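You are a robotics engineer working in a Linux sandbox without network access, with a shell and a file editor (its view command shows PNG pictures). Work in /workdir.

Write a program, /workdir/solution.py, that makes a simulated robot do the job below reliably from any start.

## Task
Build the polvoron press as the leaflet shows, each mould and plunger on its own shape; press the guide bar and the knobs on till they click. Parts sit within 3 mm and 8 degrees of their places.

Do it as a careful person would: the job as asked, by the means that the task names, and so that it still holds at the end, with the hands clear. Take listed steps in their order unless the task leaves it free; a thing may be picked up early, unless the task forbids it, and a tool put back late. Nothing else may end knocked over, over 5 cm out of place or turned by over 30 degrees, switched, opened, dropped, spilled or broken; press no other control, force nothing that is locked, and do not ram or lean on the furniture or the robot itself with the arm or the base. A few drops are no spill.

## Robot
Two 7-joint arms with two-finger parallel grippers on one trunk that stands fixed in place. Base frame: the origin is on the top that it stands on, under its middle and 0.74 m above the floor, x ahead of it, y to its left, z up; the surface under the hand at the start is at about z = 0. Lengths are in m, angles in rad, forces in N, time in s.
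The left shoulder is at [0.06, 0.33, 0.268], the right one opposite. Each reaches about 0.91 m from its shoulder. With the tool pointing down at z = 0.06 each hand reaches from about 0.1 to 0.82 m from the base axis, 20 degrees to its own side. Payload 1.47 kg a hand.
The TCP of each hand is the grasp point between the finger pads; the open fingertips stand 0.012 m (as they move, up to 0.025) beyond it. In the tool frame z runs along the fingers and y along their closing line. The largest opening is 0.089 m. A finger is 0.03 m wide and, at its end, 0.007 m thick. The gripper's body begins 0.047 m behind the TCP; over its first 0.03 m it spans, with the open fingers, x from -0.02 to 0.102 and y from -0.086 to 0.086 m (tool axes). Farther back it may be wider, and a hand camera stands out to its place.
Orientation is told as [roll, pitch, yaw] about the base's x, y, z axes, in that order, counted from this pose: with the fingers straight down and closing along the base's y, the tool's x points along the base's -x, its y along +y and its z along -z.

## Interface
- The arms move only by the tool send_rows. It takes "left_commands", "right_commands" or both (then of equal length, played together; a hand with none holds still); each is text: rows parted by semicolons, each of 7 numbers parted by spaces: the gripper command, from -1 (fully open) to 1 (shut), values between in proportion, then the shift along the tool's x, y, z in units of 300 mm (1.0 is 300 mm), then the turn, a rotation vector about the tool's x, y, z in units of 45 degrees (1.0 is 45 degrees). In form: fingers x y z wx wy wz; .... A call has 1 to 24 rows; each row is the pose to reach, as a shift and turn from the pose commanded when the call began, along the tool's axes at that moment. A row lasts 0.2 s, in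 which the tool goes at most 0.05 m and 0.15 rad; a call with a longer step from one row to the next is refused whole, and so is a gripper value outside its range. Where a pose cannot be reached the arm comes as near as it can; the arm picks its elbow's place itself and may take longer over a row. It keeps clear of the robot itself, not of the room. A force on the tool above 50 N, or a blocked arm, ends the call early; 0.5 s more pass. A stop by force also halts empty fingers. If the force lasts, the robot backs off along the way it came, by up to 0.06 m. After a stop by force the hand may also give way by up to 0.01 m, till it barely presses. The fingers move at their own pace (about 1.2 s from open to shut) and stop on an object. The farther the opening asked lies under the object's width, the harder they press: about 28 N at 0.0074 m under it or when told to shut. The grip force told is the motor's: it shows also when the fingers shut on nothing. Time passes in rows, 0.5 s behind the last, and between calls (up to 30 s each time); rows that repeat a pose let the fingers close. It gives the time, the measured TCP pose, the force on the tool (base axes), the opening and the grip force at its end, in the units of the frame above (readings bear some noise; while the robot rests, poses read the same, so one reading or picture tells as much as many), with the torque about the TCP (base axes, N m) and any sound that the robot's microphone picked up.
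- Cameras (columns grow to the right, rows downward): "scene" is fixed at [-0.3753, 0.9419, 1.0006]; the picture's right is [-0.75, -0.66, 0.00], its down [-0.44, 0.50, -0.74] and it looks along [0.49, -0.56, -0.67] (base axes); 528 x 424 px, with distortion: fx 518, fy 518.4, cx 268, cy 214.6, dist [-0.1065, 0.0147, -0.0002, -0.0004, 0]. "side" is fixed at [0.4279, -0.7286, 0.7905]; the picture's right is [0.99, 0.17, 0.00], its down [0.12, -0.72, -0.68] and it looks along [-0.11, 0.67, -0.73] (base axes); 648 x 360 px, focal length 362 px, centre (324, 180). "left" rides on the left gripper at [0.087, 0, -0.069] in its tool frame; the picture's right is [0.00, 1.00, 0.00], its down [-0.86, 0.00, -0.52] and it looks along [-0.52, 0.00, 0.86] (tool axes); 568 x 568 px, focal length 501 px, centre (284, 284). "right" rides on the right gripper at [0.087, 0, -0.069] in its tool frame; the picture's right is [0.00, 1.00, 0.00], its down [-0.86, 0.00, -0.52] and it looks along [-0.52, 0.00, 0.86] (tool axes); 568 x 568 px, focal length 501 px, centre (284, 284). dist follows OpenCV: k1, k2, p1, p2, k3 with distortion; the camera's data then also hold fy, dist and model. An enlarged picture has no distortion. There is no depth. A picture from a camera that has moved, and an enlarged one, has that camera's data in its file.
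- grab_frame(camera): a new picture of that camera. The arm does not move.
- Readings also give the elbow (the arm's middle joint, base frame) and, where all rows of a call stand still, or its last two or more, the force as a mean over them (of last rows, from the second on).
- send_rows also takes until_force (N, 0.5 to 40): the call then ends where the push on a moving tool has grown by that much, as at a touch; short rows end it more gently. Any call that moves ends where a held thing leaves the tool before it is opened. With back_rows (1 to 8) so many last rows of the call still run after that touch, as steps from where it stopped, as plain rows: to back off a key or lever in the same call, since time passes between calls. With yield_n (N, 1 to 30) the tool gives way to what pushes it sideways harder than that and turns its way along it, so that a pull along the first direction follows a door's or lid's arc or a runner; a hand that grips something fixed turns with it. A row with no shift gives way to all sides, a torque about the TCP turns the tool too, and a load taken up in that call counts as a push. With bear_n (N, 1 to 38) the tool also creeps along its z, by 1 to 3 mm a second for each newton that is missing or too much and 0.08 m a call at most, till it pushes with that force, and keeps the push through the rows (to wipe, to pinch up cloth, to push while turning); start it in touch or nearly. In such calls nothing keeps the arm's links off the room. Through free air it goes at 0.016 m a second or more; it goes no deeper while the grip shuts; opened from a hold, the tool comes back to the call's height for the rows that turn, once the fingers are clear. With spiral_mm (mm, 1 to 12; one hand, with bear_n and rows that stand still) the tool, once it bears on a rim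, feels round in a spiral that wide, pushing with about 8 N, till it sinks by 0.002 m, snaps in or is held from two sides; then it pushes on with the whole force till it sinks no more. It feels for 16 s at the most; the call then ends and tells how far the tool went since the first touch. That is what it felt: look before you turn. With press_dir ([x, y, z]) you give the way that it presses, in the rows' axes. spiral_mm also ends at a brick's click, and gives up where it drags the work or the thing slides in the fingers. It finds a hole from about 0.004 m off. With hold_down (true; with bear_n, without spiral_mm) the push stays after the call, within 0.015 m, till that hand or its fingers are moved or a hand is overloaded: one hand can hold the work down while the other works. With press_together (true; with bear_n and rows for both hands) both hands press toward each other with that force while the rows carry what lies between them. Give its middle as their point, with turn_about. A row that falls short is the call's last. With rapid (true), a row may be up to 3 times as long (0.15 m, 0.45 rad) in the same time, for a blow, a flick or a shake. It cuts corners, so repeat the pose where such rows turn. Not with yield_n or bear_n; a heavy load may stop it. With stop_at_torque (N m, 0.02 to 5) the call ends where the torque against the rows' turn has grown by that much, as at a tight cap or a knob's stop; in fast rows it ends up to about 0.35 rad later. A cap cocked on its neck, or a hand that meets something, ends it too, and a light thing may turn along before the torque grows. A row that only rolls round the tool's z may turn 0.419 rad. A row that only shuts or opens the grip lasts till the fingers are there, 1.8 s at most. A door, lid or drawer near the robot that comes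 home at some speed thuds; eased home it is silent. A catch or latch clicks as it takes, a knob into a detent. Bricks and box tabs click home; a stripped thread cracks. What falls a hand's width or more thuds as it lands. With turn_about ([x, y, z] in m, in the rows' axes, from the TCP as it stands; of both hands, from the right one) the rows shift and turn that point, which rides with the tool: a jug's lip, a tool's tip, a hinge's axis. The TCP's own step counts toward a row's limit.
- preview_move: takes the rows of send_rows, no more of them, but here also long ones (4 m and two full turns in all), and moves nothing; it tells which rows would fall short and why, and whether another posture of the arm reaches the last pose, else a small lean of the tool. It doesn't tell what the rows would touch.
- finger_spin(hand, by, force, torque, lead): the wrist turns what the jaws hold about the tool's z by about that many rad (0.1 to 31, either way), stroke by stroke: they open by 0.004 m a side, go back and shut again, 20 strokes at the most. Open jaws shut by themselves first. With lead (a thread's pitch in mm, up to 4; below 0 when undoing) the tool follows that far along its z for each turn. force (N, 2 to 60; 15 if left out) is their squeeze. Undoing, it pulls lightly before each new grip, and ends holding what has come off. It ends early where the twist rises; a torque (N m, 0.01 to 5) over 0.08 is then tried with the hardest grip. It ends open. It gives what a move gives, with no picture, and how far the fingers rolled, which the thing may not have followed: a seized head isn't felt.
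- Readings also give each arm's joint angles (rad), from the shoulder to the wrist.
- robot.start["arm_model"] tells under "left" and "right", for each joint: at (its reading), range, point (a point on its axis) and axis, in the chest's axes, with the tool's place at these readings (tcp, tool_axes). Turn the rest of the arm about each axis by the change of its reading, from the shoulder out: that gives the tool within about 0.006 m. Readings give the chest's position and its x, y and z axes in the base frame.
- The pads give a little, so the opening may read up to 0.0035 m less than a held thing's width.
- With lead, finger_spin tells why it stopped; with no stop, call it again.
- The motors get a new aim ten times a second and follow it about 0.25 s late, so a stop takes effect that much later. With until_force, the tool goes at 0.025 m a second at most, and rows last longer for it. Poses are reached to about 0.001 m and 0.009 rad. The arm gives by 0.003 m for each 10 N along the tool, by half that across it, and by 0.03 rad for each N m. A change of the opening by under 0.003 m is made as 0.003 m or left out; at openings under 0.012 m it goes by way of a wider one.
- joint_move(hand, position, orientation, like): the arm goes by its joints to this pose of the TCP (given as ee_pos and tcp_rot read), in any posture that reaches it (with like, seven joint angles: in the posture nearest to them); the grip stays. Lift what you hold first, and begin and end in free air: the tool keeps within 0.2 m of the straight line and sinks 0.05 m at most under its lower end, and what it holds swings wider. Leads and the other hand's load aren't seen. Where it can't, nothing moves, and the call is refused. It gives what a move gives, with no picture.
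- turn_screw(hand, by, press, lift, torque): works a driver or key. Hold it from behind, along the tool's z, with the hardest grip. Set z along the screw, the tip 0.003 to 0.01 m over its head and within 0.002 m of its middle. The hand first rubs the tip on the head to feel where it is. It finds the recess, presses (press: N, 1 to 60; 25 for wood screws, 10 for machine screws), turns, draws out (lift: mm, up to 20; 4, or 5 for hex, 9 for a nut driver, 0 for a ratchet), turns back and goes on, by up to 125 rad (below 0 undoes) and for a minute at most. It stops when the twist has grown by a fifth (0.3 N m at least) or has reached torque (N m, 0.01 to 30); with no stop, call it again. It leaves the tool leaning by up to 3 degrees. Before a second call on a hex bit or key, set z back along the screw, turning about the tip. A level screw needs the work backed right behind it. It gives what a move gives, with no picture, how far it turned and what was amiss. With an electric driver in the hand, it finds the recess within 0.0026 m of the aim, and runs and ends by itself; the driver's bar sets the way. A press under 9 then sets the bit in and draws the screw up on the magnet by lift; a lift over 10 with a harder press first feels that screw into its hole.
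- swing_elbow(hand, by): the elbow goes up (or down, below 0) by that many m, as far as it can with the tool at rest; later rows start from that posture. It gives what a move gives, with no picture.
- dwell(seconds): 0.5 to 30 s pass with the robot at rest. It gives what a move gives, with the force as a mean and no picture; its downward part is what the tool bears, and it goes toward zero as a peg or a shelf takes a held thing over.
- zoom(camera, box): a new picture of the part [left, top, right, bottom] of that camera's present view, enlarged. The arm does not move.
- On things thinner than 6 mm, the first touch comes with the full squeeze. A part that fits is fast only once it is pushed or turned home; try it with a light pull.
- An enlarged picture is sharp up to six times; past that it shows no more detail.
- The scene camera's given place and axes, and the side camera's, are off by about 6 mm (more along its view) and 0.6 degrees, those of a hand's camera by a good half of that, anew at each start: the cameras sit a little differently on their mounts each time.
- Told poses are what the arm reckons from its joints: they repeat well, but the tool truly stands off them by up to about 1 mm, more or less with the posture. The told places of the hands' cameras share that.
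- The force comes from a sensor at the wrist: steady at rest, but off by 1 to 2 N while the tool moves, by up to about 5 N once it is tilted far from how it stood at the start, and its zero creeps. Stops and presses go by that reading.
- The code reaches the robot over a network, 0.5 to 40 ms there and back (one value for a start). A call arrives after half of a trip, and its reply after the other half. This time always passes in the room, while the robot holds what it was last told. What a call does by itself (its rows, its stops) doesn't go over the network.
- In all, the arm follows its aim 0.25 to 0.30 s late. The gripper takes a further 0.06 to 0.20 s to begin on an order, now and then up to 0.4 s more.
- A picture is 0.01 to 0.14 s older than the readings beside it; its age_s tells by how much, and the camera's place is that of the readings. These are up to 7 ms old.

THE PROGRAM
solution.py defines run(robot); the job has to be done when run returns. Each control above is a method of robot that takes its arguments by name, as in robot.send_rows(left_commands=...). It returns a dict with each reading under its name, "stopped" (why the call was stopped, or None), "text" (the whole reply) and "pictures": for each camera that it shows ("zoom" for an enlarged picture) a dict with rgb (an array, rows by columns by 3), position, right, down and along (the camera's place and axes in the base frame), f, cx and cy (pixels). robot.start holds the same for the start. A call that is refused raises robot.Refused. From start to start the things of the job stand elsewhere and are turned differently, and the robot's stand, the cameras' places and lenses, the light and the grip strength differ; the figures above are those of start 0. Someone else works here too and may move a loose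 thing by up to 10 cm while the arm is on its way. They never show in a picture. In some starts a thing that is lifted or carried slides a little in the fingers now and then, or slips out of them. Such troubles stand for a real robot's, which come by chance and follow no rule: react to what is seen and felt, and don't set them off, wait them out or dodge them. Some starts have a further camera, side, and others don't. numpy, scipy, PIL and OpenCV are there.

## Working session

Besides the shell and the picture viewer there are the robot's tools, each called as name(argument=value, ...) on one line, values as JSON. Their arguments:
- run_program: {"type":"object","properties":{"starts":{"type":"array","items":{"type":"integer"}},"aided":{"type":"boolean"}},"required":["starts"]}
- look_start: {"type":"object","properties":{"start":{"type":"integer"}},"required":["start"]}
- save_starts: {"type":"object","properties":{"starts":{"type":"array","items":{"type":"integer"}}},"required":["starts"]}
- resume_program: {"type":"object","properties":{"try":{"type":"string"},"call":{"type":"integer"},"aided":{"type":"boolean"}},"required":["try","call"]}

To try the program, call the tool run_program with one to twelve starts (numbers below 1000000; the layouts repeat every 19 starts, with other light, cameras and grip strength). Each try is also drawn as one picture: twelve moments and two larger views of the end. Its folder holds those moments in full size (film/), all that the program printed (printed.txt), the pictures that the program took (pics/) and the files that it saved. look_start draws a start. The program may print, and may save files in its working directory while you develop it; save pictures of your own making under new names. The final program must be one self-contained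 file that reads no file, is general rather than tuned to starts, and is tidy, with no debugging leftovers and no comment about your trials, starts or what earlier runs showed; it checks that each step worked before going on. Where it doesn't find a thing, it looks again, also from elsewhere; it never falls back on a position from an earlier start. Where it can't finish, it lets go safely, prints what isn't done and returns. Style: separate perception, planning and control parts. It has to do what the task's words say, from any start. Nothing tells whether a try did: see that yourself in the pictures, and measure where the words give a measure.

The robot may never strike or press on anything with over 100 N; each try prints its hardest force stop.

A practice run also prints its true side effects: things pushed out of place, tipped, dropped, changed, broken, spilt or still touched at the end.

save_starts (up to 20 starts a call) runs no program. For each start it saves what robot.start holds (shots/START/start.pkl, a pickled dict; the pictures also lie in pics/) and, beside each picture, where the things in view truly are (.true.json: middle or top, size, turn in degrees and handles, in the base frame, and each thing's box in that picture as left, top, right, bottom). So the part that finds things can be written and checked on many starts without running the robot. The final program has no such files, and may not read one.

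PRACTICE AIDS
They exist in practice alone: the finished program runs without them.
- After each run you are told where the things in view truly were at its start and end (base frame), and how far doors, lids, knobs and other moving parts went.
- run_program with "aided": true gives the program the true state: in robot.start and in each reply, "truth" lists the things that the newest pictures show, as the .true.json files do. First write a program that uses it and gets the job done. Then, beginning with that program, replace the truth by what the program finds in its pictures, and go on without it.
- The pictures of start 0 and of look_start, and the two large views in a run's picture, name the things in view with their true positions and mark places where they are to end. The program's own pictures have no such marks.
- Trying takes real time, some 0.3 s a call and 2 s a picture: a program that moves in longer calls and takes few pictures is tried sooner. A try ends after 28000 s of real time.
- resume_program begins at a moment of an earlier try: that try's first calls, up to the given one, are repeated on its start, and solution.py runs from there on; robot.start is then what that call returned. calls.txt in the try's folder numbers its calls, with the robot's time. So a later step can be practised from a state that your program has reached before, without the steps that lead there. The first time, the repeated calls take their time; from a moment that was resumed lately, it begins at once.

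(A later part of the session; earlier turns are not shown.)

```bash
cd /workdir && cat src/d1_views.py src/d2_finding.py
```

```text
def picture_pose(picture):
    axes = np.c_[picture["right"], picture["down"], picture["along"]]
    return pose(picture["position"], Rotation.from_matrix(axes).as_matrix())


class View:
    """A picture from a hand's camera, with the poses of the tool and of the camera."""

    def __init__(self, picture, tool, mount, opening):
        self.rgb = np.ascontiguousarray(picture["rgb"])
        self.tool, self.camera, self.opening = tool, tool @ mount, opening
        self.focal = float(picture["f"])
        self.centre = np.array([picture["cx"], picture["cy"]], float) - 0.5
        self.size = np.array(self.rgb.shape[1::-1])
        self._tones, self._fields = {}, {}

    def project(self, points):
        local = carry(inverse(self.camera), points)
        return local[..., :2] / np.maximum(local[..., 2:], 1e-3) * self.focal + self.centre

    def pixel_size(self, point):
        return carry(inverse(self.camera), point)[..., 2] / self.focal

    def on_plane(self, pixels, z):
        rays = np.c_[(np.atleast_2d(pixels) - self.centre) / self.focal, np.ones(len(np.atleast_2d(pixels)))]
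        rays = rays @ self.camera[:3, :3].T
        return self.camera[:3, 3] + rays * (z - self.camera[2, 3]) / np.minimum(rays[:, 2:], -0.05)

    def shows(self, points, blockers=()):
        """Which points lie in the picture, clear of the fingers and of the (model, pose) blockers."""
        pixels = self.project(points)
        clear = ((pixels > 4) & (pixels < self.size - 5)).all(1)
        for model, place in [(finger_model(self.opening), self.tool), *blockers]:
            if clear.any():
                local = inverse(place)
                clear[clear] = ~model.hides(carry(local, points[clear]), carry(local, self.camera[:3, 3]), 1.2 * MM)
        return clear

    def colours(self, points):
        pixels = np.clip(np.round(self.project(points)), 0, self.size - 1).astype(int)
        return np.exp(self.tone(1)[pixels[:, 1], pixels[:, 0]]) - 20

    def tone(self, level):
        """The logarithm of the colours, blurred more with each level."""
        if level not in self._tones:
            self._tones[level] = cv2.GaussianBlur(np.log(self.rgb + np.float32(20)), (0, 0), 0.7 * 2 ** level)
        return self._tones[level]

    def direction_field(self, level, blur):
        key = level, round(blur, 1)
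        if key not in self._fields:
            self._fields[key] = cv2.GaussianBlur(edge_directions(self.tone(level), 2 ** level), (0, 0), blur)
        return self._fields[key]

    def nearest_edges(self, pixels, normals, reach):
        """For each pixel: how far along its normal the likeliest edge lies, and how clear it is (0 to 1)."""
        step = max(0.5, reach / 12)
        image = self.tone(int(np.clip(np.round(np.log2(step) + 0.5), 0, 3)))
        half = int(np.ceil(reach / step)) + 2
        offsets = np.arange(-half, half + 1) * step
        along = np.c_[-normals[:, 1], normals[:, 0]] * max(1, step)
        profile = 0
        for aside in (-2, 0, 2):
            at = (pixels[:, None] + offsets[:, None] * normals[:, None] + aside * along[:, None]).astype(np.float32)
            profile = profile + cv2.remap(image, at, None, cv2.INTER_LINEAR, borderMode=cv2.BORDER_REPLICATE) / 3
        slope = np.linalg.norm(profile[:, 2:] - profile[:, :-2], axis=2) * max(1, 1 / step)
        before, here, after, offsets = slope[:, :-2], slope[:, 1:-1], slope[:, 2:], offsets[2:-2]
        merit = np.minimum(here, 0.25) * (here >= before) * (here > after) * np.exp(-1.4 * (offsets / reach) ** 2)
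        best = np.arange(len(pixels)), merit.argmax(1)
        before, here, after = before[best], here[best], after[best]
        fine = np.clip(0.5 * (before - after) / (before - 2 * here + after - 1e-9), -1, 1)
        return offsets[best[1]] + step * fine, np.clip((here - 0.03) / 0.08, 0, 1) * (merit[best] > 0)


def edge_directions(tone, scale=1.0):
    """Edges as doubled-angle vectors whose length saturates at 1, whatever their contrast."""
    dx, dy = (cv2.Sobel(tone, cv2.CV_32F, a, 1 - a, scale=scale / 8) for a in (1, 0))
    xx, yy, xy = (dx * dx).sum(2), (dy * dy).sum(2), (dx * dy).sum(2)
    floor = max(0.05 ** 2, 12 * float(np.median((xx + yy)[::4, ::4])))
    return np.dstack([xx - yy, 2 * xy]) / (xx + yy + floor)[..., None]


def doubled(normals):
    return np.stack([normals[..., 0] ** 2 - normals[..., 1] ** 2, 2 * normals[..., 0] * normals[..., 1]], -1)


def visible_edges(view, model, place, blockers):
    """The model's edge points that the view shows: base-frame points, pixel normals and weights."""
    eye = carry(inverse(place), view.camera[:3, 3])
    points, tangents, weights = model.edges(eye)
    keep = ~model.hides(points, eye)
    points, tangents, weights = carry(place, points[keep]), tangents[keep] @ place[:3, :3].T, weights[keep]
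    keep = view.shows(points, blockers)
    points, tangents, weights = points[keep], tangents[keep], weights[keep]
    along = view.project(points + 0.1 * MM * tangents) - view.project(points)
    return points, unit(np.c_[along[:, 1], -along[:, 0]]), weights


@dataclass
class EdgeMatch:
    """How far a model's edge points lie off the picture's edges, and how a twist would change that."""
    points: np.ndarray
    gradients: np.ndarray
    misses: np.ndarray
    clarity: np.ndarray
    weights: np.ndarray
    noise: float

    @classmethod
    def make(cls, view, model, place, blockers, reach):
        points, normals, weights = visible_edges(view, model, place, blockers)
        if len(points) < 6:
            return None
        pixels, sizes = view.project(points), view.pixel_size(points)
        offsets, clarity = view.nearest_edges(pixels, normals, max(2.0, reach / np.median(sizes)))
        gradients = np.c_[normals, -(normals * (pixels - view.centre)).sum(1) / view.focal] @ view.camera[:3, :3].T
        return cls(points, gradients, -offsets * sizes, clarity, weights, max(0.1 * MM, 0.35 * np.median(sizes)))

    def slopes(self, pivot):
        """The change of the misses with a shift along, and a turn about, the axes of the pose pivot."""
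        moments = np.cross(self.points - pivot[:3, 3], self.gradients)
        return np.c_[self.gradients @ pivot[:3, :3], moments @ pivot[:3, :3]]

    def trust(self, misses, reach):
        """Robust weights; neighbouring points err together, so a view counts as a few dozen readings."""
        share = min(1.0, 40 / self.weights.sum())
        width = max(0.25 * reach, 2 * self.noise)
        return share * self.weights * self.clarity / self.noise ** 2 / (1 + (misses / width) ** 2) ** 2

    def agreeing(self):
        return self.weights * self.clarity * (np.abs(self.misses) < 3 * self.noise)


def twist(values):
    return pose(values[:3], turn(values[3:]))


def solve_twists(matches, slopes, values, spread, reach):
    """The robust least-squares step of the values, which are expected to lie within spread of zero."""
    step = np.zeros(len(values))
    for _ in range(6):
        normal, pull = np.diag(1 / spread ** 2), values / spread ** 2
        for match, slope in zip(matches, slopes):
            trust = match.trust(match.misses + slope @ step, reach)
            normal, pull = normal + slope.T @ (trust[:, None] * slope), pull + slope.T @ (trust * match.misses)
        step = -np.linalg.solve(normal, pull)
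    return step


@dataclass
class Fit:
    """A pose, the share of the visible edges that agree with it, and how many were visible."""
    pose: np.ndarray
    score: float
    support: float

    def good(self, least=0.55):
        return self.score >= least and self.support >= 15


def refine(model, start, views, spread, blockers=(), reach=2 * MM, axes=None, expected=None):
    """Fits the model to the views' edges; spread tells how far it may shift along and turn about the axes."""
    expected = start if expected is None else expected
    pivot = pose(carry(expected, model.points.mean(0)), axes)
    offset = inverse(pivot) @ start @ inverse(expected) @ pivot
    values, place = np.r_[offset[:3, 3], turn_vector(offset[:3, :3])], start
    for share in (1.0, 0.7, 0.45, 0.3, 0.2, None):
        now = max(reach * share, 0.5 * MM) if share else 0.5 * MM
        matches = [m for m in (EdgeMatch.make(view, model, place, blockers, now) for view in views) if m]
        if not matches:
            return Fit(place, 0.0, 0.0)
        if share:
            moved = shifted(pivot, pivot[:3, :3] @ values[:3])
            values = values + solve_twists(matches, [m.slopes(moved) for m in matches], values, np.array(spread), now)
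            place = pivot @ twist(values) @ inverse(pivot) @ expected
    support = sum(m.weights.sum() for m in matches)
    return Fit(place, sum(m.agreeing().sum() for m in matches) / support, support)


def search(model, starts, view, span, blockers=(), axes=np.eye(3)):
    """Slides each start pose over the first two axes; gives the poses where edges agree most, the best first."""
    size, step = float(view.pixel_size(carry(starts[0], model.points.mean(0)))), max(0.8 * MM, span / 20)
    field = view.direction_field(int(np.clip(np.round(np.log2(0.3 * MM / size)), 0, 3)), max(0.6, 0.55 * step / size))
    line = spaced(-span, span, step)
    shifts = np.stack(np.meshgrid(line, line), -1).reshape(-1, 2) @ axes[:, :2].T
    results = []
    for start in starts:
        points, normals, weights = visible_edges(view, model, start, blockers)
        if len(points) >= 6:
            found = cv2.remap(field, view.project(points + shifts[:, None]).astype(np.float32), None, cv2.INTER_LINEAR)
            merit = np.einsum("gpc,pc->g", found, doubled(normals) * weights[:, None]) / (weights.sum() + 5)
            peaks = np.flatnonzero(merit >= ndimage.maximum_filter(merit.reshape(len(line), -1), 3).ravel())
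            results += [(merit[i], shifted(start, shifts[i])) for i in peaks[np.argsort(-merit[peaks])[:3]]]
    return [place for _, place in sorted(results, key=lambda result: -result[0])]


def best_fit(model, starts, view, span, spread, blockers=(), axes=np.eye(3), tries=6):
    """Refines the likeliest poses around the starts and keeps the one that agrees best with the view."""
    best = Fit(starts[0], 0.0, 0.0)
    for start in search(model, starts, view, span, blockers, axes)[:tries]:
        best = max(best, refine(model, start, [view], spread, blockers, axes=axes), key=lambda fit: fit.score)
        if best.score > 0.93:
            break
    return best
TABLE_AREA = np.array([[-0.05, -0.8], [0.62, 0.8]])


class TopView:
    """A view redrawn as from straight above on a level plane, in which outlines are sought."""

    def __init__(self, view, z, area=TABLE_AREA, size=MM):
        corners = view.on_plane(view.size * np.array([[0, 0], [0, 1], [1, 0], [1, 1]]), z)[:, :2]
        low, high = np.maximum(corners.min(0), area[0]), np.minimum(corners.max(0), area[1])
        self.z, self.size, self.origin = z, size, low
        x, y = np.meshgrid(*(np.arange(a, max(b, a + 8 * size), size) for a, b in zip(low, high)))
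        points = np.dstack([x, y, np.full(x.shape, z)])
        level = int(np.clip(np.round(np.log2(0.6 * size / view.pixel_size(points.mean((0, 1))))), 0, 3))
        tone = cv2.remap(view.tone(level), view.project(points).astype(np.float32), None, cv2.INTER_LINEAR,
                         borderMode=cv2.BORDER_REPLICATE)
        coarse = points[::4, ::4]
        shown = view.shows(coarse.reshape(-1, 3)).reshape(coarse.shape[:2])
        shown = np.kron(shown, np.ones((4, 4), np.float32))[:x.shape[0], :x.shape[1], None]
        self.field = cv2.GaussianBlur(edge_directions(tone) * shown, (0, 0), 0.7)

    def matches(self, shape, grows, count, least):
        """The places (merit, x, y, yaw) where the shape's outline, grown by each of grows, stands out most."""
        points, normals = (np.vstack(v) for v in zip(*(shape.outline(grow, 96) for grow in grows)))
        half = int(np.linalg.norm(points, axis=1).max() / self.size) + 2
        yaws = np.arange(0, shape.period - 0.01, np.radians(7.5)) if shape.period else [0.0]
        merits = []
        for yaw in yaws:
            rotation = turn(UP * yaw)[:2, :2]
            columns, rows = np.round(points @ rotation.T / self.size).astype(int).T + half
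            kernel = np.zeros((2 * half + 1, 2 * half + 1, 2), np.float32)
            np.add.at(kernel, (rows, columns), doubled(normals @ rotation.T) / len(points))
            merits.append(sum(cv2.filter2D(self.field[..., c], -1, kernel[..., c], borderType=cv2.BORDER_CONSTANT)
                              for c in (0, 1)))
        merit, best = np.max(merits, 0), np.argmax(merits, 0)
        rows, columns = np.nonzero((merit >= cv2.dilate(merit, np.ones((half, half)))) & (merit > least))
        found = [(merit[r, c], *(self.origin + np.array([c, r]) * self.size), yaws[best[r, c]])
                 for r, c in zip(rows, columns)]
        return sorted(found, reverse=True)[:count]


def edge_merit(view, model, place):
    """A quick measure of how well the picture's edges run along the model's."""
    points, normals, weights = visible_edges(view, model, place, ())
    if len(points) < 6:
        return 0.0
    size = float(np.median(view.pixel_size(points)))
    field = view.direction_field(int(np.clip(np.round(np.log2(0.5 * MM / size)), 0, 3)), max(0.7, 0.8 * MM / size))
    found = cv2.remap(field, view.project(points)[None].astype(np.float32), None, cv2.INTER_LINEAR)[0]
    return float((found * doubled(normals)).sum(1) @ weights / (weights.sum() + 0.25 * model.weights.sum()))


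def spanning(a, b, p, q, z):
    """The upright pose that brings a thing's spots a and b (along its x) onto p and q, if they are as far apart."""
    gap = np.subtract(q, p)
    if abs(np.linalg.norm(gap) / (b[0] - a[0]) - 1) > 0.08:
        return []
    return [upright(*np.add(p, q) / 2, z, np.arctan2(gap[1], gap[0])) @ upright(*-np.add(a, b) / 2, 0)]


HUES = {"red": 5, "yellow": 40, "green": 115, "blue": 222, "purple": 290}


def colour_at(view, place, radius):
    """The name of the colour that the view shows on a level disc, or None where it is grey or hidden."""
    rings = np.vstack([circle(share * radius).outline(0, 12)[0] for share in (0.35, 0.7)])
    points = carry(place, np.c_[rings, np.zeros(len(rings))])
    points = points[view.shows(points)]
    if len(points) < 8:
        return None
    hue, saturation, _ = colorsys.rgb_to_hsv(*np.maximum(np.median(view.colours(points), 0), 1))
    return min(HUES, key=lambda name: abs(wrap(360 * hue - HUES[name], 360))) if saturation > 0.15 else None


def likeliest(view, model, places, spread, count=3):
    """The best fit among the few places whose edges agree most with the view."""
    places = sorted(places, key=lambda place: -edge_merit(view, model, place))[:count]
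    fits = [refine(model, place, [view], spread, reach=3 * MM, axes=place[:3, :3]) for place in places]
    return max(fits, key=lambda fit: edge_merit(view, model, fit.pose), default=None)


def find_bed(view, model):
    """The bed's pose, found by its row of coloured dots; None if the view does not show it."""
    places = []
    for _, x, y, _ in TopView(view, PLATE_Z).matches(circle(DOT_RADIUS), (0,), 25, 0.3):
        places.append((x, y, colour_at(view, upright(x, y, PLATE_Z), DOT_RADIUS)))
    guesses = []
    for a, b in itertools.combinations(STATIONS, 2):
        for (*p, first), (*q, second) in itertools.permutations(places, 2):
            if (first, second) == (a.colour, b.colour):
                guesses += spanning((a.x, DOT_Y), (b.x, DOT_Y), p, q, 0.0)
    fit = likeliest(view, model, guesses, [5 * MM, 5 * MM, 3 * MM, 1e-3, 1e-3, 0.05])
    if fit and sum(colour_at(view, fit.pose @ upright(s.x, DOT_Y, PLATE_Z), DOT_RADIUS) == s.colour
                   for s in STATIONS) >= 3 and edge_merit(view, model, fit.pose) > 0.25:
        return fit.pose
    return None


def find_bar(view, model):
    """The guide bar's pose, found by its row of holes; None if the view does not show it."""
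    ring = np.c_[circle(9 * MM).outline(0, 12)[0], np.zeros(12)]
    holes = []
    for _, x, y, _ in TopView(view, 22 * MM).matches(circle(5 * MM), (0,), 24, 0.45):
        middle = np.array([x, y, 22 * MM])
        inside, around = (np.median(view.colours(middle + share * ring), 0) for share in (0.25, 1))
        if inside.max() < 0.8 * around.max():
            holes.append((x, y))
    guesses = [guess for p, q in itertools.combinations(holes, 2) for a, b in zip(STATIONS, STATIONS[1:])
               for guess in spanning((a.x, 0), (b.x, 0), p, q, 22 * MM - BAR_HEIGHT)]
    fit = likeliest(view, model, guesses, [6 * MM, 6 * MM, 10 * MM, 0.03, 0.08, 0.05], 4)
    return fit.pose if fit and edge_merit(view, model, fit.pose) > 0.38 else None


def calibrate(model, bed, views):
    """Fits the camera's mount and the bed's place together; gives both, and the share of edges that agree."""
    loose = [5 * MM, 5 * MM, 4 * MM, 0.005, 0.005, 0.02]
    places = [best_fit(model, [bed], view, 14 * MM, loose, tries=2).pose for view in views]
    spread = np.array([10 * MM, 10 * MM, 0.1 * MM, 1e-3, 1e-3, 0.03, *[3 * MM] * 3, *[0.006] * 3])
    values, first_bed, first_mount = np.zeros(12), bed, inverse(views[0].tool) @ views[0].camera
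    for reach, tolerance in np.array([(1, 30), (2, 3), (1.2, 1.2), (0.7, 0.7), (0.5, 0.5)]) * MM:
        matches, slopes = [], []
        for view, place in zip(views, places):
            match = EdgeMatch.make(view, model, place, (), reach)
            if match:
                moves = carry(bed @ inverse(place), match.points) - match.points
                match.misses = match.misses + (match.gradients * moves).sum(1)
                matches.append(match)
                slopes.append(np.c_[match.slopes(bed), -match.slopes(view.camera)])
        values = values + solve_twists(matches, slopes, values, spread, tolerance)
        bed, mount = first_bed @ twist(values[:6]), first_mount @ twist(values[6:])
        places = [bed] * len(views)
        for view in views:
            view.camera = view.tool @ mount
    return mount, bed, sum(m.agreeing().sum() for m in matches) / max(sum(m.weights.sum() for m in matches), 1)
```

```bash
cd /workdir && cat src/d3_scene.py src/e1_motion.py src/e2_transfer.py src/f1_arm.py
```

```text
STANDING = np.array([4 * MM, 4 * MM, 3 * MM, 1e-3, 1e-3, 0.15])
LEANING = np.array([4 * MM, 4 * MM, 6 * MM, 0.04, 0.08, 0.05])
IN_HAND = np.array([3 * MM, 1.5 * MM, 4 * MM, 0.015, 0.08, 0.08])
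BED_AT_REST = np.array([2 * MM, 2 * MM, 0.7 * MM, 1e-3, 1e-3, 0.004])


class Scene:
    """What is known of the bed and the parts. look(at, radius) is a camera's way to take a picture."""

    def __init__(self):
        self.parts, self.bed, self._assemblies = kit(), None, {}

    def loose(self):
        return [part for part in self.parts if not part.fitted]

    def missing(self):
        return [part for part in self.loose() if part.pose is None]

    def seat_of(self, part):
        return self.bed @ part.seat

    def assembly(self, without=None):
        """The bed with all that is fitted to it, as one model."""
        fitted = tuple(part for part in self.parts if part.fitted and part is not without)
        if fitted not in self._assemblies:
            self._assemblies[fitted] = functools.reduce(lambda m, p: m.include(p.model, p.seat), fitted, bed_model())
        return self._assemblies[fitted]

    def things(self, without=None):
        """(model, pose) of everything known on the table."""
        things = [(p.model, p.pose) for p in self.loose() if p.pose is not None and p is not without]
        return things + ([(self.assembly(without), self.bed)] if self.bed is not None else [])

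    def near(self, place, radius, without=None):
        """The things that come within radius of a place."""
        return [(model, at) for model, at in self.things(without)
                if np.linalg.norm(carry(at, model.skin)[:, :2] - place[:2, 3], axis=1).min() < radius]

    def on_bed(self, x, y):
        return self.bed is not None and (np.abs(carry(inverse(self.bed), [x, y, 0])[:2]) < (0.165, 0.058)).all()

    def taken(self, x, y):
        return self.on_bed(x, y) or any(
            np.hypot(*(p.pose[:2, 3] - (x, y))) < 22 * MM for p in self.loose() if p.pose is not None and p.kind is not BAR)

    def survey(self, look):
        """Seeks the bed and the missing parts in one whole picture, and checks each find in an enlarged one."""
        view = look()
        if self.bed is None:
            self.bed = find_bed(view, self.assembly())
        for kind in (MOULD, KNOB, PLUNGER, BAR):
            wanted = [part for part in self.missing() if part.kind is kind]
            if wanted and kind is BAR:
                wanted[0].pose = find_bar(view, wanted[0].model)
            elif wanted:
                self._seek_standing(view, look, wanted)

    def _seek_standing(self, view, look, wanted):
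        kind = wanted[0].kind
        top = TopView(view, kind.outline_z + 3 * MM)
        spots = [spot for shape in {part.shape for part in wanted}
                 for spot in top.matches(shape, kind.outline_grows, 10, 0.62 if kind is MOULD else 0.42)]
        failed = []
        for _, x, y, _ in sorted(spots, reverse=True):
            left = [part for part in wanted if part.pose is None]
            if kind is KNOB:
                left = [p for p in left if p.colour == colour_at(view, upright(x, y, 20 * MM), KNOB_RADIUS)]
            if left and len(failed) < 6 and not self.taken(x, y) and all(np.hypot(x - a, y - b) > 0.012 for a, b in failed):
                close = look(np.array([x, y, kind.height / 2]), 0.03 + kind.height / 3)
                rivals = left if kind is KNOB else [part for part in self.parts if part.kind is kind]
                fits = {part: self.fit_standing(part, close, upright(x, y, 3 * MM), 6 * MM, True) for part in rivals}
                part = max(fits, key=lambda p: fits[p].score)
                if part in left and fits[part].good(0.62):
                    part.pose = fits[part].pose
                else:
                    failed.append((x, y))

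    def fit_standing(self, part, view, guess, span, any_yaw=False):
        yaws = np.arange(0, part.period, 0.14) if any_yaw else np.array([0, -0.12, 0.12])
        starts = [guess @ upright(0, 0, 0, yaw) for yaw in (yaws if part.period else [0])]
        spread = STANDING if part.period else STANDING * [1, 1, 1, 1, 1, 1e-3]
        return best_fit(part.model, starts, view, span, spread, self.near(guess, 0.06, part), tries=4)

    def confirm(self, part, look):
        """Measures a loose part anew where it was last seen; it counts as missing if it is not there."""
        if part.kind is BAR:
            fit = self._fit_bar(part, look)
        else:
            view = look(part.pose[:3, 3] + UP * part.kind.height / 3, 0.035 + part.kind.height / 4)
            fit = self.fit_standing(part, view, at_height(part.pose, 2 * MM), 10 * MM)
            if part.colour and colour_at(view, shifted(fit.pose, UP * KNOB_HEIGHT), KNOB_RADIUS) != part.colour:
                fit.score = 0.0
        part.pose = fit.pose if fit.good() else None
        return fit.good()

    def _fit_bar(self, part, look):
        views = [look(carry(part.pose, [x, 0, BAR_HEIGHT]), 0.06) for x in (0, -0.11, 0.11)]
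        blockers = self.near(part.pose, 0.2, part)
        start = best_fit(part.model, [part.pose], views[0], 10 * MM, LEANING, blockers, part.pose[:3, :3]).pose
        return refine(part.model, start, views, LEANING, blockers, 3 * MM, start[:3, :3])

    def fit_held(self, part, view, hold):
        """The part's pose in the base frame, sought around where the fingers held it last."""
        axes, grip = view.tool[:3, :3], view.tool @ pose((0, 0, fingertip_reach(view.opening) - 8 * MM))
        fit = refine(part.model, view.tool @ hold, [view], IN_HAND, axes=axes)
        if fit.score < 0.88:
            starts = [grip @ pose(rotation=turn([0, pitch, 0])) @ inverse(grip) @ view.tool @ hold
                      for pitch in (0, -0.1, 0.1, -0.2, 0.2)]
            wider = best_fit(part.model, starts, view, 14 * MM, IN_HAND[[0, 2, 1, 3, 5, 4]], axes=axes[:, [0, 2, 1]], tries=10)
            fit = max(fit, wider, key=lambda f: f.score)
        return fit

    def track_bed(self, views, blockers=(), without=None):
        """Measures the bed anew; tells whether it is still about where it was."""
        model, axes = self.assembly(without), self.bed[:3, :3]
        fit = refine(model, at_height(self.bed, 0), views, BED_AT_REST, blockers, axes=axes)
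        if not fit.good(0.6):
            starts = [at_height(self.bed, 0) @ upright(0, 0, 0, yaw) for yaw in (0, -0.04, 0.04)]
            start = best_fit(model, starts, views[0], 15 * MM, BED_AT_REST * [2, 2, 1, 1, 1, 10], blockers, axes).pose
            fit = max(fit, refine(model, start, views, BED_AT_REST * [1, 1, 1, 1, 1, 5], blockers, axes=axes), key=lambda f: f.score)
        if fit.good(0.45):
            self.bed = upright(*fit.pose[:3, 3], yaw_of(fit.pose))
        return fit

    def seating(self, part, view):
        """The part as the view shows it near its seat, with its pose told from the seat's nearest turn."""
        seat, spread = self.seat_of(part), [2 * MM, 2 * MM, 3 * MM, 0.03, 0.03, 0.05 if part.period else 1e-4]
        blockers = [(self.assembly(part), self.bed)] if part.kind is PLUNGER else []
        starts = [shifted(seat, UP * rise) for rise in (0, 3 * MM, 6 * MM)]
        fit = refine(part.model, seat, [view], spread, blockers, axes=seat[:3, :3])
        if fit.score < 0.8:
            fit = max(fit, best_fit(part.model, starts, view, 5 * MM, spread, blockers, seat[:3, :3]), key=lambda f: f.score)
        return Fit(inverse(seat) @ fit.pose, fit.score, fit.support)
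TRAVEL_Z = 0.2


def hand_gaps(tool, opening, points):
    """The least distance from each of the hand's boxes to the points, up to 0.1 m."""
    local = carry(inverse(tool), points)
    local = local[(np.abs(local - (0.025, 0, -0.11)) < (0.2, 0.2, 0.25)).all(1)][:, None]
    boxes = hand_boxes(opening)
    outside = np.maximum(np.maximum(boxes[:, 0] - local, local - boxes[:, 1]), 0)
    return np.sqrt((outside ** 2).sum(2).min(0, initial=0.01))


def best_posture(kinematics, tool):
    """The easiest posture for a tool pose and its strain; (None, inf) where there is no natural one."""
    room = hand_gaps(tool, FULL_OPENING, kinematics.shoulder - np.outer([0, 0.07, 0.14, 0.21], UP)).min()
    q = kinematics.solve(tool, np.linspace(-2.9, 2.9, 88))
    if len(q) and room > 0.08:
        margins = np.minimum(q - kinematics.limits[:, 0], kinematics.limits[:, 1] - q)
        strain = (np.maximum(0.4 - margins, 0) ** 2).sum(1) * 25 + q[:, 2] ** 2 + q[:, 4] ** 2 + 0.1 * q[:, 0] ** 2
        strain += 10 * np.maximum(0.8 - q[:, 3], 0) ** 2 + 100 * (0.1 - room)
        if strain.min() < 5:
            return q[strain.argmin()], strain.min()
    return None, np.inf


def route(kinematics, start, goal, wrist_turn):
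    """Poses along a line that skirts the arm's own base, while the last joint turns by about wrist_turn."""
    shares = np.linspace(0, 1, 21)
    line = start[:3, 3] + np.outer(shares, goal[:3, 3] - start[:3, 3])
    spokes = line[:, :2] - kinematics.shoulder[:2]
    radii, bearings = np.linalg.norm(spokes, axis=1), np.unwrap(np.arctan2(spokes[:, 1], spokes[:, 0]))
    least = np.interp(shares, [0, 1], np.minimum(radii[[0, -1]], 0.28))
    line[:, :2] = kinematics.shoulder[:2] + unit(spokes) * np.maximum(radii, least)[:, None]

    first, last = tool_yaw(start), tool_yaw(goal)
    expected = -np.sign(kinematics.axes[6] @ kinematics.tool[:3, 2]) * wrist_turn
    winding = expected + wrap(last - first - (bearings[-1] - bearings[0]) - expected)
    leans = upright(0, 0, 0, -first) @ start, upright(0, 0, 0, -last) @ goal
    yaws = first + bearings - bearings[0] + shares * winding
    return [pose(point, turn(UP * yaw) @ between(*leans, share)[:3, :3])
            for point, yaw, share in zip(line, yaws, shares)]


def paced(path, step, swing):
    """Evenly timed poses along the path, at most step and swing apart; the path's start is left out."""
    gaps = np.array([difference(a, b) for a, b in zip(path, path[1:])])
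    clock = np.r_[0, np.cumsum(np.max(gaps / [step, swing], axis=1) + 1e-9)]
    places = np.interp(np.linspace(0, clock[-1], int(np.ceil(clock[-1])) + 1)[1:], clock, np.arange(len(path)))
    legs = np.minimum(places.astype(int), len(path) - 2)
    return [between(path[leg], path[leg + 1], place - leg) for leg, place in zip(legs, places)]


def viewing_pose(target, distance, yaw, pitch):
    """The tool pose whose camera has the target in the middle of its picture."""
    tool = tool_pose((0, 0, 0), yaw, pitch)
    camera = tool @ CAMERA_MOUNT
    return shifted(tool, target - distance * camera[:3, 2] - camera[:3, 3])


def plan_look(kinematics, posture_now, target, distance, reach_aside):
    """A tool pose that looks steeply down at the target, with the hand at most reach_aside from the middle."""
    options = []
    for yaw, pitch in itertools.product(np.arange(16) * np.pi / 8, (CAMERA_TILT, 0.3, 0.05, -0.2)):
        tool = viewing_pose(target, distance, yaw, pitch)
        hand = np.array([tool[:3, 3], carry(tool, CAMERA_MOUNT[:3, 3]), carry(tool, [0, 0, -0.25])])
        if np.abs(hand[:, 1]).max() < reach_aside and hand[:, 0].max() < 0.52 and tool[2, 3] > 0.17:
            posture, strain = best_posture(kinematics, tool)
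            if posture is not None:
                travel = np.abs(posture - posture_now).max()
                options.append((strain + 3 * (pitch - CAMERA_TILT) ** 2 + 0.15 * travel, tool))
    return min(options, key=lambda option: option[0])[1] if options else None


def plan_parking(kinematics, busy, reach_aside):
    """Where a hand waits: folded in, and as far from the busy points as the free room allows."""
    outward = np.sign(kinematics.shoulder[1])
    spots = [kinematics.shoulder + (0.23 * np.cos(a), 0.23 * np.sin(a) * outward, 0.07) for a in np.arange(5) * 0.35]
    spots = spots[:1] + [spot for spot in spots[1:] if abs(spot[1]) + 0.09 < reach_aside]
    return tool_pose(max(spots, key=lambda spot: min(distance_to(spot, busy), 0.42)), np.pi)


def distance_to(point, others):
    return min(np.hypot(*(point[:2] - other[:2])) for other in others)
CARRY_Z = POST_Z + 20 * MM
PICK_ROOM, RELEASE_ROOM = 14 * MM, 8 * MM


@dataclass(frozen=True, eq=False)
class Grip:
    """A way to hold a part: the tool's pose in the part's frame, and the width between the pads."""
    tool: np.ndarray
    width: float
    cost: float


@dataclass(frozen=True, eq=False)
class Transfer:
    """One arm takes a part with a grip and sets it down at goal, which is told in the bed's frame."""
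    side: str
    grip: Grip
    goal: np.ndarray
    cost: float


def closing_lines(part):
    """(tool yaw, middle, width, cost) of each direction in which the pads hold the upright part firmly."""
    yaws = np.arange(24) * np.pi / 12
    if part.kind is BAR:
        return [(yaw, np.zeros(2), 2 * BAR_HALF_WIDTH, 0.0) for yaw in (0, np.pi)]
    if part.kind is not MOULD:
        return [(yaw, np.zeros(2), 13 * MM if part.kind is PLUNGER else 2 * KNOB_RADIUS, 0.0) for yaw in yaws]
    shape, lines = part.shape, []
    for yaw in yaws:
        across = np.array([-np.sin(yaw), np.cos(yaw)])
        reach = shape.outline(MOULD_WALL, 360)[0] @ across
        flats = np.pi / 2 if shape.long_radius else np.pi / 3 if shape.sides == 3 else shape.period
        if not flats or abs(wrap(yaw + np.pi / 2 - shape.first_side, flats)) < 1e-6:
            width = reach.max() - reach.min()
            lines.append((yaw, across * (reach.max() + reach.min()) / 2, width, 2.0 * (width > 45 * MM)))
    return lines


def grips(part, pitches):
    for (yaw, middle, width, cost), pitch in itertools.product(closing_lines(part), pitches):
        aside = -9 * MM * np.clip(pitch / 0.3, -1, 1)
        height = part.kind.fingertip_z + (PAD_HALF_WIDTH - abs(aside)) * abs(np.sin(pitch))
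        tool = tool_pose((*middle, height), yaw, pitch) @ pose((-aside, 0, -fingertip_reach(width)))
        yield Grip(tool, width, cost + 5 * abs(pitch))


class Clearance:
    """How much room the hand has among the things on the table, and before whatever stands behind them."""

    def __init__(self, scene, without):
        self.points = np.vstack([carry(place, model.skin) for model, place in scene.things(without)])
        self.far_side = max(self.points[:, 0].max(), without.pose[0, 3], 0.48) + 0.03

    def cost(self, tool, opening):
        boxes = hand_boxes(opening)[6:]
        corners = carry(tool, np.concatenate([np.c_[boxes[:, a, 0], boxes[:, b, 1], boxes[:, c, 2]]
                                              for a, b, c in itertools.product((0, 1), repeat=3)]))
        gaps = hand_gaps(tool, opening, self.points)
        fingers, body = gaps[:4].min(), min(gaps[4:].min(), corners[:, 2].min() - 15 * MM)
        overhang = (corners[:, 0] - self.far_side - 0.6 * corners[:, 2]).max()
        if min(fingers, body) < 1.5 * MM:
            return np.inf
        shortfalls = (6 * MM - fingers) / (2 * MM), (15 * MM - body) / (6 * MM), (overhang + 0.02) / 0.02
        return (np.maximum(shortfalls, 0) ** 2).sum()


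def carrying(tool, hold):
    """The tool raised so that the thing it holds passes over everything on the table."""
    return shifted(tool, UP * max(CARRY_Z - (tool @ hold)[2, 3], 0))


def plan_transfers(scene, part, goals, arms, pitches):
    """All ways to bring the part to one of the goals, the easiest first. arms: (kinematics, cost) by side."""
    clearance, known, transfers = Clearance(scene, part), {}, []

    def assess(side, tool, opening):
        key = side, *np.round(tool[:3].ravel(), 3)
        if key not in known:
            others = [kinematics.shoulder for name, (kinematics, _) in arms.items() if name != side]
            crowding = max(0.45 - distance_to(tool[:3, 3], others), 0) / 0.13
            cost, posture = clearance.cost(tool, opening) + crowding ** 2, None
            for height in (tool[2, 3], max(tool[2, 3] + 0.03, TRAVEL_Z)):
                if np.isfinite(cost):
                    posture, strain = best_posture(arms[side][0], at_height(tool, height))
                    cost += strain / 2
            known[key] = cost, posture
        return known[key]

    for side, grip in itertools.product(arms, list(grips(part, pitches))):
        pick_cost, pick_posture = assess(side, part.pose @ grip.tool, grip.width + PICK_ROOM)
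        for goal in goals if np.isfinite(pick_cost) else ():
            place_cost, place_posture = assess(side, scene.bed @ goal @ grip.tool, grip.width + RELEASE_ROOM)
            if np.isfinite(place_cost):
                twisting = 0.25 * abs(place_posture[6] - pick_posture[6])
                transfers.append(Transfer(side, grip, goal, arms[side][1] + grip.cost + pick_cost + place_cost + twisting))
    return sorted(transfers, key=lambda transfer: transfer.cost)


def seat_turns(part):
    """The part's seat in each of the turns in which it fits."""
    return [part.seat @ upright(0, 0, 0, yaw) for yaw in np.arange(0, 2 * np.pi - 0.01, part.period or np.pi / 12)]
ROW_STEP, ROW_SWING, ROWS_PER_CALL = 0.048, 0.145, 24


class Arm:
    """One arm with its gripper and its camera. aim is where the tool was last sent, or last seen to be."""

    def __init__(self, robot, side):
        self.robot, self.side, self.reply = robot, side, robot.start
        self.kinematics = Kinematics(robot.start["arm_model"][side], np.array(robot.start["chest position"]))
        self.mount, self.fingers = CAMERA_MOUNT, -1.0
        self.focal = float(robot.start["pictures"][side]["f"])
        self.picture_size = np.array(robot.start["pictures"][side]["rgb"].shape[1::-1])
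        self.aim = self.measured()
        self.at_rest = True

    def reading(self, name):
        return np.array(self.reply[f"{self.side}_{name}"], float)

    def measured(self):
        return pose(self.reading("ee_pos"), Rotation.from_euler("xyz", self.reading("tcp_rot")).as_matrix() @ FINGERS_DOWN)

    @property
    def posture(self):
        return self.reading("joint angles")

    @property
    def opening(self):
        return float(self.reading("width"))

    def _commands(self, poses):
        steps = [inverse(self.aim) @ p for p in poses]
        rows = [[self.fingers, *(s[:3, 3] / 0.3), *(turn_vector(s[:3, :3]) / (np.pi / 4))] for s in steps]
        return {f"{self.side}_commands": ";".join(" ".join(f"{v:.5f}" for v in row) for row in rows)}

    def play(self, poses, **options):
        """Sends the poses as rows; tells whether the last one was reached without a stop."""
        for first in range(0, len(poses), ROWS_PER_CALL):
            rows = poses[first:first + ROWS_PER_CALL]
            self.reply, self.at_rest = self.robot.send_rows(**self._commands(rows), **options), False
            distance, angle = difference(rows[-1], self.measured())
            if self.reply["stopped"] or distance > 6 * MM or angle > 0.05:
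                self.aim = self.measured()
                return False
            self.aim = rows[-1]
        return True

    def follow(self, path, step=ROW_STEP, **options):
        return self.play(paced([self.aim, *path], step, ROW_SWING), **options)

    def move(self, goal, step=ROW_STEP, **options):
        return self.follow([goal], step, **options)

    def can_follow(self, path):
        try:
            return not any("fall short" in key for key in self.robot.preview_move(**self._commands(path)))
        except self.robot.Refused:
            return False

    def open_to(self, opening):
        self.fingers = float(np.clip(1 - 2 * opening / FULL_OPENING, -1, 1))
        self.play([self.aim])

    def rest(self, seconds=0.5):
        self.reply, self.at_rest = self.robot.dwell(seconds=seconds), True

    def travel(self, goal):
        """Goes to the goal by way of the free air above everything on the table."""
        if self.aim[2, 3] < TRAVEL_Z - 5 * MM:
            self.move(at_height(self.aim, TRAVEL_Z))
        above = at_height(goal, max(goal[2, 3], TRAVEL_Z))
        posture, _ = best_posture(self.kinematics, above)
        if posture is None:
            return False
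        try:
            angles = Rotation.from_matrix(above[:3, :3] @ FINGERS_DOWN).as_euler("xyz")
            self.reply = self.robot.joint_move(hand=self.side, position=above[:3, 3].tolist(),
                                               orientation=angles.tolist(), like=posture.tolist())
            self.aim, self.at_rest = above, False
            if self.reply["stopped"] or difference(above, self.measured())[0] > 6 * MM:
                self.aim = self.measured()
                return False
        except self.robot.Refused:
            if not self.follow(route(self.kinematics, self.aim, above, posture[6] - self.posture[6])):
                return False
        return goal[2, 3] >= TRAVEL_Z or self.move(goal)

    def look(self, at=None, radius=0.04):
        """A picture from the hand's camera: the whole one, or enlarged around a point."""
        if not self.at_rest:
            self.rest()
        if at is None:
            picture = self.robot.grab_frame(camera=self.side)["pictures"][self.side]
        else:
            point = carry(inverse(self.aim @ self.mount), at)
            scale = self.focal / max(point[2], 0.02)
            half = int(np.clip(radius * scale, self.picture_size.min() / 11.8, self.picture_size.min() / 2 - 1))
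            middle = np.clip(point[:2] * scale + self.picture_size / 2, half, self.picture_size - half).astype(int)
            box = [int(v) for v in (*(middle - half), *(middle + half))]
            picture = self.robot.zoom(camera=self.side, box=box)["pictures"]["zoom"]
        self.aim = picture_pose(picture) @ inverse(CAMERA_MOUNT)
        return View(picture, self.aim, self.mount, self.opening)
```

```bash
cd /workdir && cat src/c_kinematics.py devtail.py dev4.py mg.py; ls; ls runs
```

```text
class Kinematics:
    """The postures of one arm that reach a tool pose, listed by the angle of the last joint."""

    def __init__(self, model, chest_position):
        self.rest = np.array(model["at"])
        self.limits = np.array(model["range"])
        self.axes = unit(model["axis"])
        self.points = np.array(model["point"]) + chest_position
        self.tool = pose(np.array(model["tcp"]) + chest_position, np.array(model["tool_axes"]).T)
        self.shoulder = self.points[1]

    def _turns(self, joint, angles):
        return turn(np.multiply.outer(angles, self.axes[joint]))

    @staticmethod
    def _angle(axis, start, end):
        """The turn about axis that takes start toward end."""
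        along = (start * axis).sum(-1) * (end * axis).sum(-1)
        return np.arctan2((np.cross(start, end) * axis).sum(-1), (start * end).sum(-1) - along)

    @staticmethod
    def _cone_meeting(a, cos_a, b, cos_b, side):
        """The unit vector with the given cosines to a and b, on one side of their plane."""
        ab = (a * b).sum(-1)
        rest = np.maximum(1 - ab ** 2, 1e-9)
        ka, kb = (cos_a - ab * cos_b) / rest, (cos_b - ab * cos_a) / rest
        out = (1 - ka * cos_a - kb * cos_b) / rest
        out = np.sqrt(np.where(out < -0.01, np.nan, np.maximum(out, 0)))
        return ka[..., None] * a + kb[..., None] * b + (side * out)[..., None] * np.cross(a, b)

    def solve(self, tool, last_angles):
        """All postures within the joints' ranges, one in each row."""
        last, bend_side, shoulder_side = (g.ravel() for g in np.meshgrid(last_angles, [1, -1], [1, -1]))
        a, point, apply = self.axes, self.points, lambda m, v: np.einsum("...ij,...j->...i", m, v)
        moved = tool @ inverse(self.tool)
        undo = self._turns(6, self.rest[6] - last)
        wrist = carry(moved, point[6] + undo @ (point[5] - point[6])) - self.shoulder
        hand = moved[:3, :3] @ undo

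        upper, fore = self.shoulder - point[3], point[5] - point[3]
        cosine = (upper @ upper + fore @ fore - (wrist ** 2).sum(-1)) / (
            2 * np.linalg.norm(upper) * np.linalg.norm(fore))
        now = self._angle(a[3], fore, upper)
        elbow = now - np.sign(now) * np.arccos(np.clip(cosine, -1, 1))
        bend = self._turns(3, elbow)
        reach, forearm = unit(bend @ fore - upper), bend @ a[4]
        with np.errstate(invalid="ignore"):
            goal = self._cone_meeting(unit(wrist), (reach * forearm).sum(-1), hand @ a[5], 0 * last, bend_side)
            valid = (np.abs(cosine) < 1) & np.isfinite(goal[:, 0])
            goal = np.where(valid[:, None], goal, forearm)

        def triad(u, v):
            n = unit(np.cross(u, v))
            return np.stack([u, n, np.cross(u, n)], -1)

        ball = triad(unit(wrist), goal) @ triad(reach, forearm).swapaxes(1, 2)
        pointing = ball @ a[2]
        middle = self._cone_meeting(a[0] + 0 * pointing, pointing @ a[0], a[1], a[2] @ a[1] + 0 * last, shoulder_side)
        middle = np.nan_to_num(middle)
        first, second = self._angle(a[0], middle, pointing), self._angle(a[1], a[2], middle)
        left = (self._turns(0, first) @ self._turns(1, second)).swapaxes(1, 2) @ ball
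        third = self._angle(a[2], a[3], left @ a[3])
        left = (ball @ bend).swapaxes(1, 2) @ hand
        fifth = self._angle(a[4], a[5], left @ a[5])
        sixth = self._angle(a[5], a[4], apply(self._turns(4, -fifth) @ left, a[4]))
        q = self.rest + np.stack([first, second, third, elbow, fifth, sixth, last - self.rest[6]], -1)
        centre = self.limits.mean(1)
        q = centre + wrap(q - centre)
        return q[valid & (q > self.limits[:, 0]).all(1) & (q < self.limits[:, 1]).all(1)]

    def forward(self, postures):
        """For each posture: the points of its seven joints, and the tool's pose."""
        postures = np.atleast_2d(postures)
        rotation = np.tile(np.eye(3), (len(postures), 1, 1))
        shift = np.zeros((len(postures), 3))
        joints = []
        for j, point in enumerate(self.points):
            joints.append(rotation @ point + shift)
            rotation = rotation @ self._turns(j, postures[:, j] - self.rest[j])
            shift = joints[-1] - rotation @ point
        tools = np.tile(np.eye(4), (len(postures), 1, 1))
        tools[:, :3, :3] = rotation @ self.tool[:3, :3]
        tools[:, :3, 3] = rotation @ self.tool[:3, 3] + shift
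        return np.stack(joints, 1), tools


# ---- development hooks ----
import pickle, time
np.set_printoptions(precision=2, suppress=True, linewidth=200)
_log = open('log.txt', 'w'); _state = {'t': 0, 'n': 0, 'calls': 0}
def log(*a): print(f"[{_state['t']:.0f}s c{_state['calls']}]", *a, file=_log, flush=True)
def desc(P): return '(%.1f %.1f %.1f y%.1f t%.1f)' % (*(P[:3, 3] * 1000), np.degrees(yaw_of(P)), np.degrees(tilt_of(P)))
def snap(name, v, items, others):
    _state['n'] += 1; name = f"v{_state['n']:03d}_{name}"
    cv2.imwrite(name + '.png', v.rgb[:, :, ::-1])
    pickle.dump(dict(tool=v.tool, camera=v.camera, opening=v.opening, f=v.focal, c=v.centre, extra=[P for _, P in items + others]), open(name + '.pkl', 'wb'))
    im = v.rgb[:, :, ::-1].copy()
    for group, colour, blockers in ((items, (0, 255, 0), ()), (others, (255, 255, 0), items)):
        for M, P in group:
            for u in v.project(visible_edges(v, M, P, blockers)[0]): cv2.circle(im, tuple(np.round(u * 16).astype(int)), 16, colour, -1, cv2.LINE_AA, 4)
    cv2.imwrite(name + '_d.jpg', im)
class Spy:
    def __init__(s, r): s.r = r; s.start = r.start; s.Refused = r.Refused; s.known = set(r.start) | {'truth'}
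    def __getattr__(s, n):
        f = getattr(s.r, n)
        def g(**k):
            try: r = f(**k)
            except s.r.Refused as e: log('REFUSED', n, e); raise
            _state['t'] = r.get('time_s', _state['t']); _state['calls'] += 1
            if n not in ('zoom', 'grab_frame'):
                ex = {a: b for a, b in r.items() if a not in s.known and 'allow' not in a and 'mean force' not in a and 'changed by as much' not in str(b)}
                if ex: log('   *', n, str(ex)[:400])
            return r
        return g
_run = run
def run(robot): _run(Spy(robot))
import pickle,time,sys,glob,json
for _f in sorted(glob.glob('/workdir/src/*.py')): exec(compile(open(_f).read(),_f,'exec'))
np.set_printoptions(precision=3,suppress=True,linewidth=170)
def draw(v,items,blockers=()):
    im=v.rgb[:,:,::-1].copy()
    for M,P in items:
        for u in v.project(visible_edges(v,M,P,blockers)[0]): cv2.circle(im,tuple(np.round(u*16).astype(int)),14,(0,255,0),-1,cv2.LINE_AA,4)
    return im
def desc(P): return f'{np.round(P[:3,3]*1000,2)} yaw {np.degrees(yaw_of(P)):.2f} tilt {np.degrees(tilt_of(P)):.2f}'
def saveview(name,v,extra=None):
    cv2.imwrite(name+'.png',v.rgb[:,:,::-1])
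    pickle.dump(dict(tool=v.tool,camera=v.camera,opening=v.opening,f=v.focal,c=v.centre,extra=extra),open(name+'.pkl','wb'))
def loadview(name):
    d=pickle.load(open(name+'.pkl','rb'))
    v=View(dict(rgb=cv2.imread(name+'.png')[:,:,::-1],f=d['f'],cx=d['c'][0]+0.5,cy=d['c'][1]+0.5),d['tool'],inverse(d['tool'])@d['camera'],d['opening']);v.extra=d['extra']
    return v
def truth(s):
    out={}
    for f in glob.glob(f'/workdir/shots/{s%19}/**/*.true.json',recursive=True):
        d=json.load(open(f))
        for t in (d if isinstance(d,list) else d.get('things',d)): out[t['name']]=t
    return out
import sys,cv2,numpy as np
def mont(files,cols,size=None,out='view/a.png',label=True):
    ims=[]
    for f in files:
        im=cv2.imread(f) if isinstance(f,str) else f
        if size: im=cv2.resize(im,(size,int(size*im.shape[0]/im.shape[1])),interpolation=cv2.INTER_AREA)
        im=np.ascontiguousarray(im)
        if label and isinstance(f,str): cv2.putText(im,f.split('/')[-1][:-4],(4,16),0,0.5,(0,255,255),1)
        ims.append(im)
    H=max(i.shape[0] for i in ims);W=max(i.shape[1] for i in ims)
    ims=[cv2.copyMakeBorder(i,0,H-i.shape[0],0,W-i.shape[1],cv2.BORDER_CONSTANT) for i in ims]
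    while len(ims)%cols: ims.append(np.zeros_like(ims[0]))
    cv2.imwrite(out,np.vstack([np.hstack(ims[i:i+cols]) for i in range(0,len(ims),cols)]))
if __name__=='__main__': mont(sys.argv[3:],int(sys.argv[1]),int(sys.argv[2]))
__pycache__
build.sh
cal0.npy
cal1.npy
cal1.py
dev2.py
dev3.py
dev4.py
devlib.py
devtail.py
geo.py
geo_bed.py
geo_bed2.py
geo_parts.py
geo_parts2.py
mg.py
mont.py
ortho.py
pics
runs
shots
solution.py
src
start0
summ.py
t1.py
t10.py
t2.py
t3.py
t4.py
t5.py
t6.py
t7.py
t8.pkl
t8.py
t9.py
view
002_start0
003_start0
004_start0
005_start0
006_start0
007_start0
008_start21
008_start25
008_start27
008_start29
008_start31
008_start34
008_start37
009_start25
```

```bash
cd /workdir && ls runs/009_start25 | head -100 | tr '\n' ' '; echo; grep -n -A22 "plan guide" runs/009_start25/log.txt | cut -c1-260; python3 mg.py 4 400 runs/009_start25/v001_line.png runs/009_start25/v006_line.png runs/009_start25/v011_line.png runs/009_start25/v016_line.png runs/009_start25/v004_line.png runs/009_start25/v008_line.png runs/009_start25/v013_line.png runs/009_start25/v018_line.png
```

```text
calls.txt film film.png log.txt pics printed.txt solution.py v001_line.pkl v001_line.png v001_line_d.jpg v002_line.pkl v002_line.png v002_line_d.jpg v003_line.pkl v003_line.png v003_line_d.jpg v004_line.pkl v004_line.png v004_line_d.jpg v005_seated.pkl v005_seated.png v005_seated_d.jpg v006_line.pkl v006_line.png v006_line_d.jpg v007_line.pkl v007_line.png v007_line_d.jpg v008_line.pkl v008_line.png v008_line_d.jpg v009_line.pkl v009_line.png v009_line_d.jpg v010_seated.pkl v010_seated.png v010_seated_d.jpg v011_line.pkl v011_line.png v011_line_d.jpg v012_line.pkl v012_line.png v012_line_d.jpg v013_line.pkl v013_line.png v013_line_d.jpg v014_line.pkl v014_line.png v014_line_d.jpg v015_seated.pkl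 v015_seated.png v015_seated_d.jpg v016_line.pkl v016_line.png v016_line_d.jpg v017_line.pkl v017_line.png v017_line_d.jpg v018_line.pkl v018_line.png v018_line_d.jpg v019_line.pkl v019_line.png v019_line_d.jpg v020_seated.pkl v020_seated.png v020_seated_d.jpg v021_line.pkl v021_line.png v021_line_d.jpg v022_line.pkl v022_line.png v022_line_d.jpg v023_line.pkl v023_line.png v023_line_d.jpg v024_line.pkl v024_line.png v024_line_d.jpg v025_seated.pkl v025_seated.png v025_seated_d.jpg v026_line.pkl v026_line.png v026_line_d.jpg v027_line.pkl v027_line.png v027_line_d.jpg v028_line.pkl v028_line.png v028_line_d.jpg v029_seated.pkl v029_seated.png v029_seated_d.jpg v030_line.pkl v030_line.png v030_line_d.jpg v031_line.pkl v031_line.png v031_line_d.jpg 
125:[400s c419] plan guide bar right 0.31 (405.9 -440.2 16.4 y-174.9 t1.1) -175.0 -88.0
126-[407s c426]   confirm (403.8 -441.8 13.8 y-174.4 t0.3)
127-[409s c431]   confirm (403.9 -442.3 13.5 y-174.4 t0.4)
128-[412s c433]   down [0. 0. 0.] None
129-[413s c434]   grip 0.026 0.026000000000000002 27.6
130-[418s c436]   carried True [ 0.4  -0.01  0.41  2.28  0.01  0.87 -0.8 ] [-0.69 -0.04  1.5   2.27  0.05  0.87 -0.83]
131-[419s c439]   line None held 1.0 (0.3 -0.4 -0.4 y0.6 t0.3) | bed 0.95 (359.7 -10.5 0.5 y-87.3 t0.0) | err (1.3 1.8 60.6 y-0.0 t0.3)
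132-[422s c443]   line 0.015 held 1.0 (-0.0 -0.0 -0.0 y-0.0 t0.3) | bed 0.94 (359.9 -10.5 0.6 y-87.3 t0.0) | err (-0.2 -0.3 55.4 y-0.0 t0.6)
133-[425s c447]   line 0.003 held 1.0 (0.0 -0.0 0.0 y-0.0 t0.1) | bed 0.92 (359.7 -10.5 0.6 y-87.4 t0.0) | err (-0.8 -0.2 43.9 y-0.0 t0.1)
134-[427s c451]   line 0.003 held 1.0 (-0.0 -0.0 0.0 y0.0 t0.0) | bed 0.95 (359.8 -10.4 0.6 y-87.4 t0.0) | err (0.6 0.5 43.5 y-0.0 t0.6)
135-[432s c454]   insert -0.0 [-0.08 -0.03  0.42]
136-[435s c456]   press -0.1 [-0.16  0.15  0.14]
137-[435s c457]     part at 0.84 (-0.5 0.3 0.6 y0.0 t0.1)
138-[438s c459]   press -0.1 [-0.63 -0.21  0.56]
139-[438s c460]     part at 0.78 (-0.5 0.4 0.6 y0.0 t0.1)
140-[440s c462]   press -0.1 [-0.25 -0.53  0.43]
141-[440s c463]     part at 0.79 (-0.6 0.5 0.6 y0.0 t0.2)
142-[443s c467]   seated 0.86 122 (-0.4 0.6 0.9 y0.0 t0.6)
143-[443s c467] plan yellow knob left 1.12 (464.2 390.0 7.2 y0.0 t0.0) -135.0 168.0
144-[450s c473]   confirm (465.5 388.1 2.3 y-0.0 t0.0)
145-[452s c476]   confirm (465.5 387.5 2.9 y-0.0 t0.0)
146-[455s c478]   down [0. 0. 0.] None
147-[456s c479]   grip 0.0232 0.0237 27.7
```

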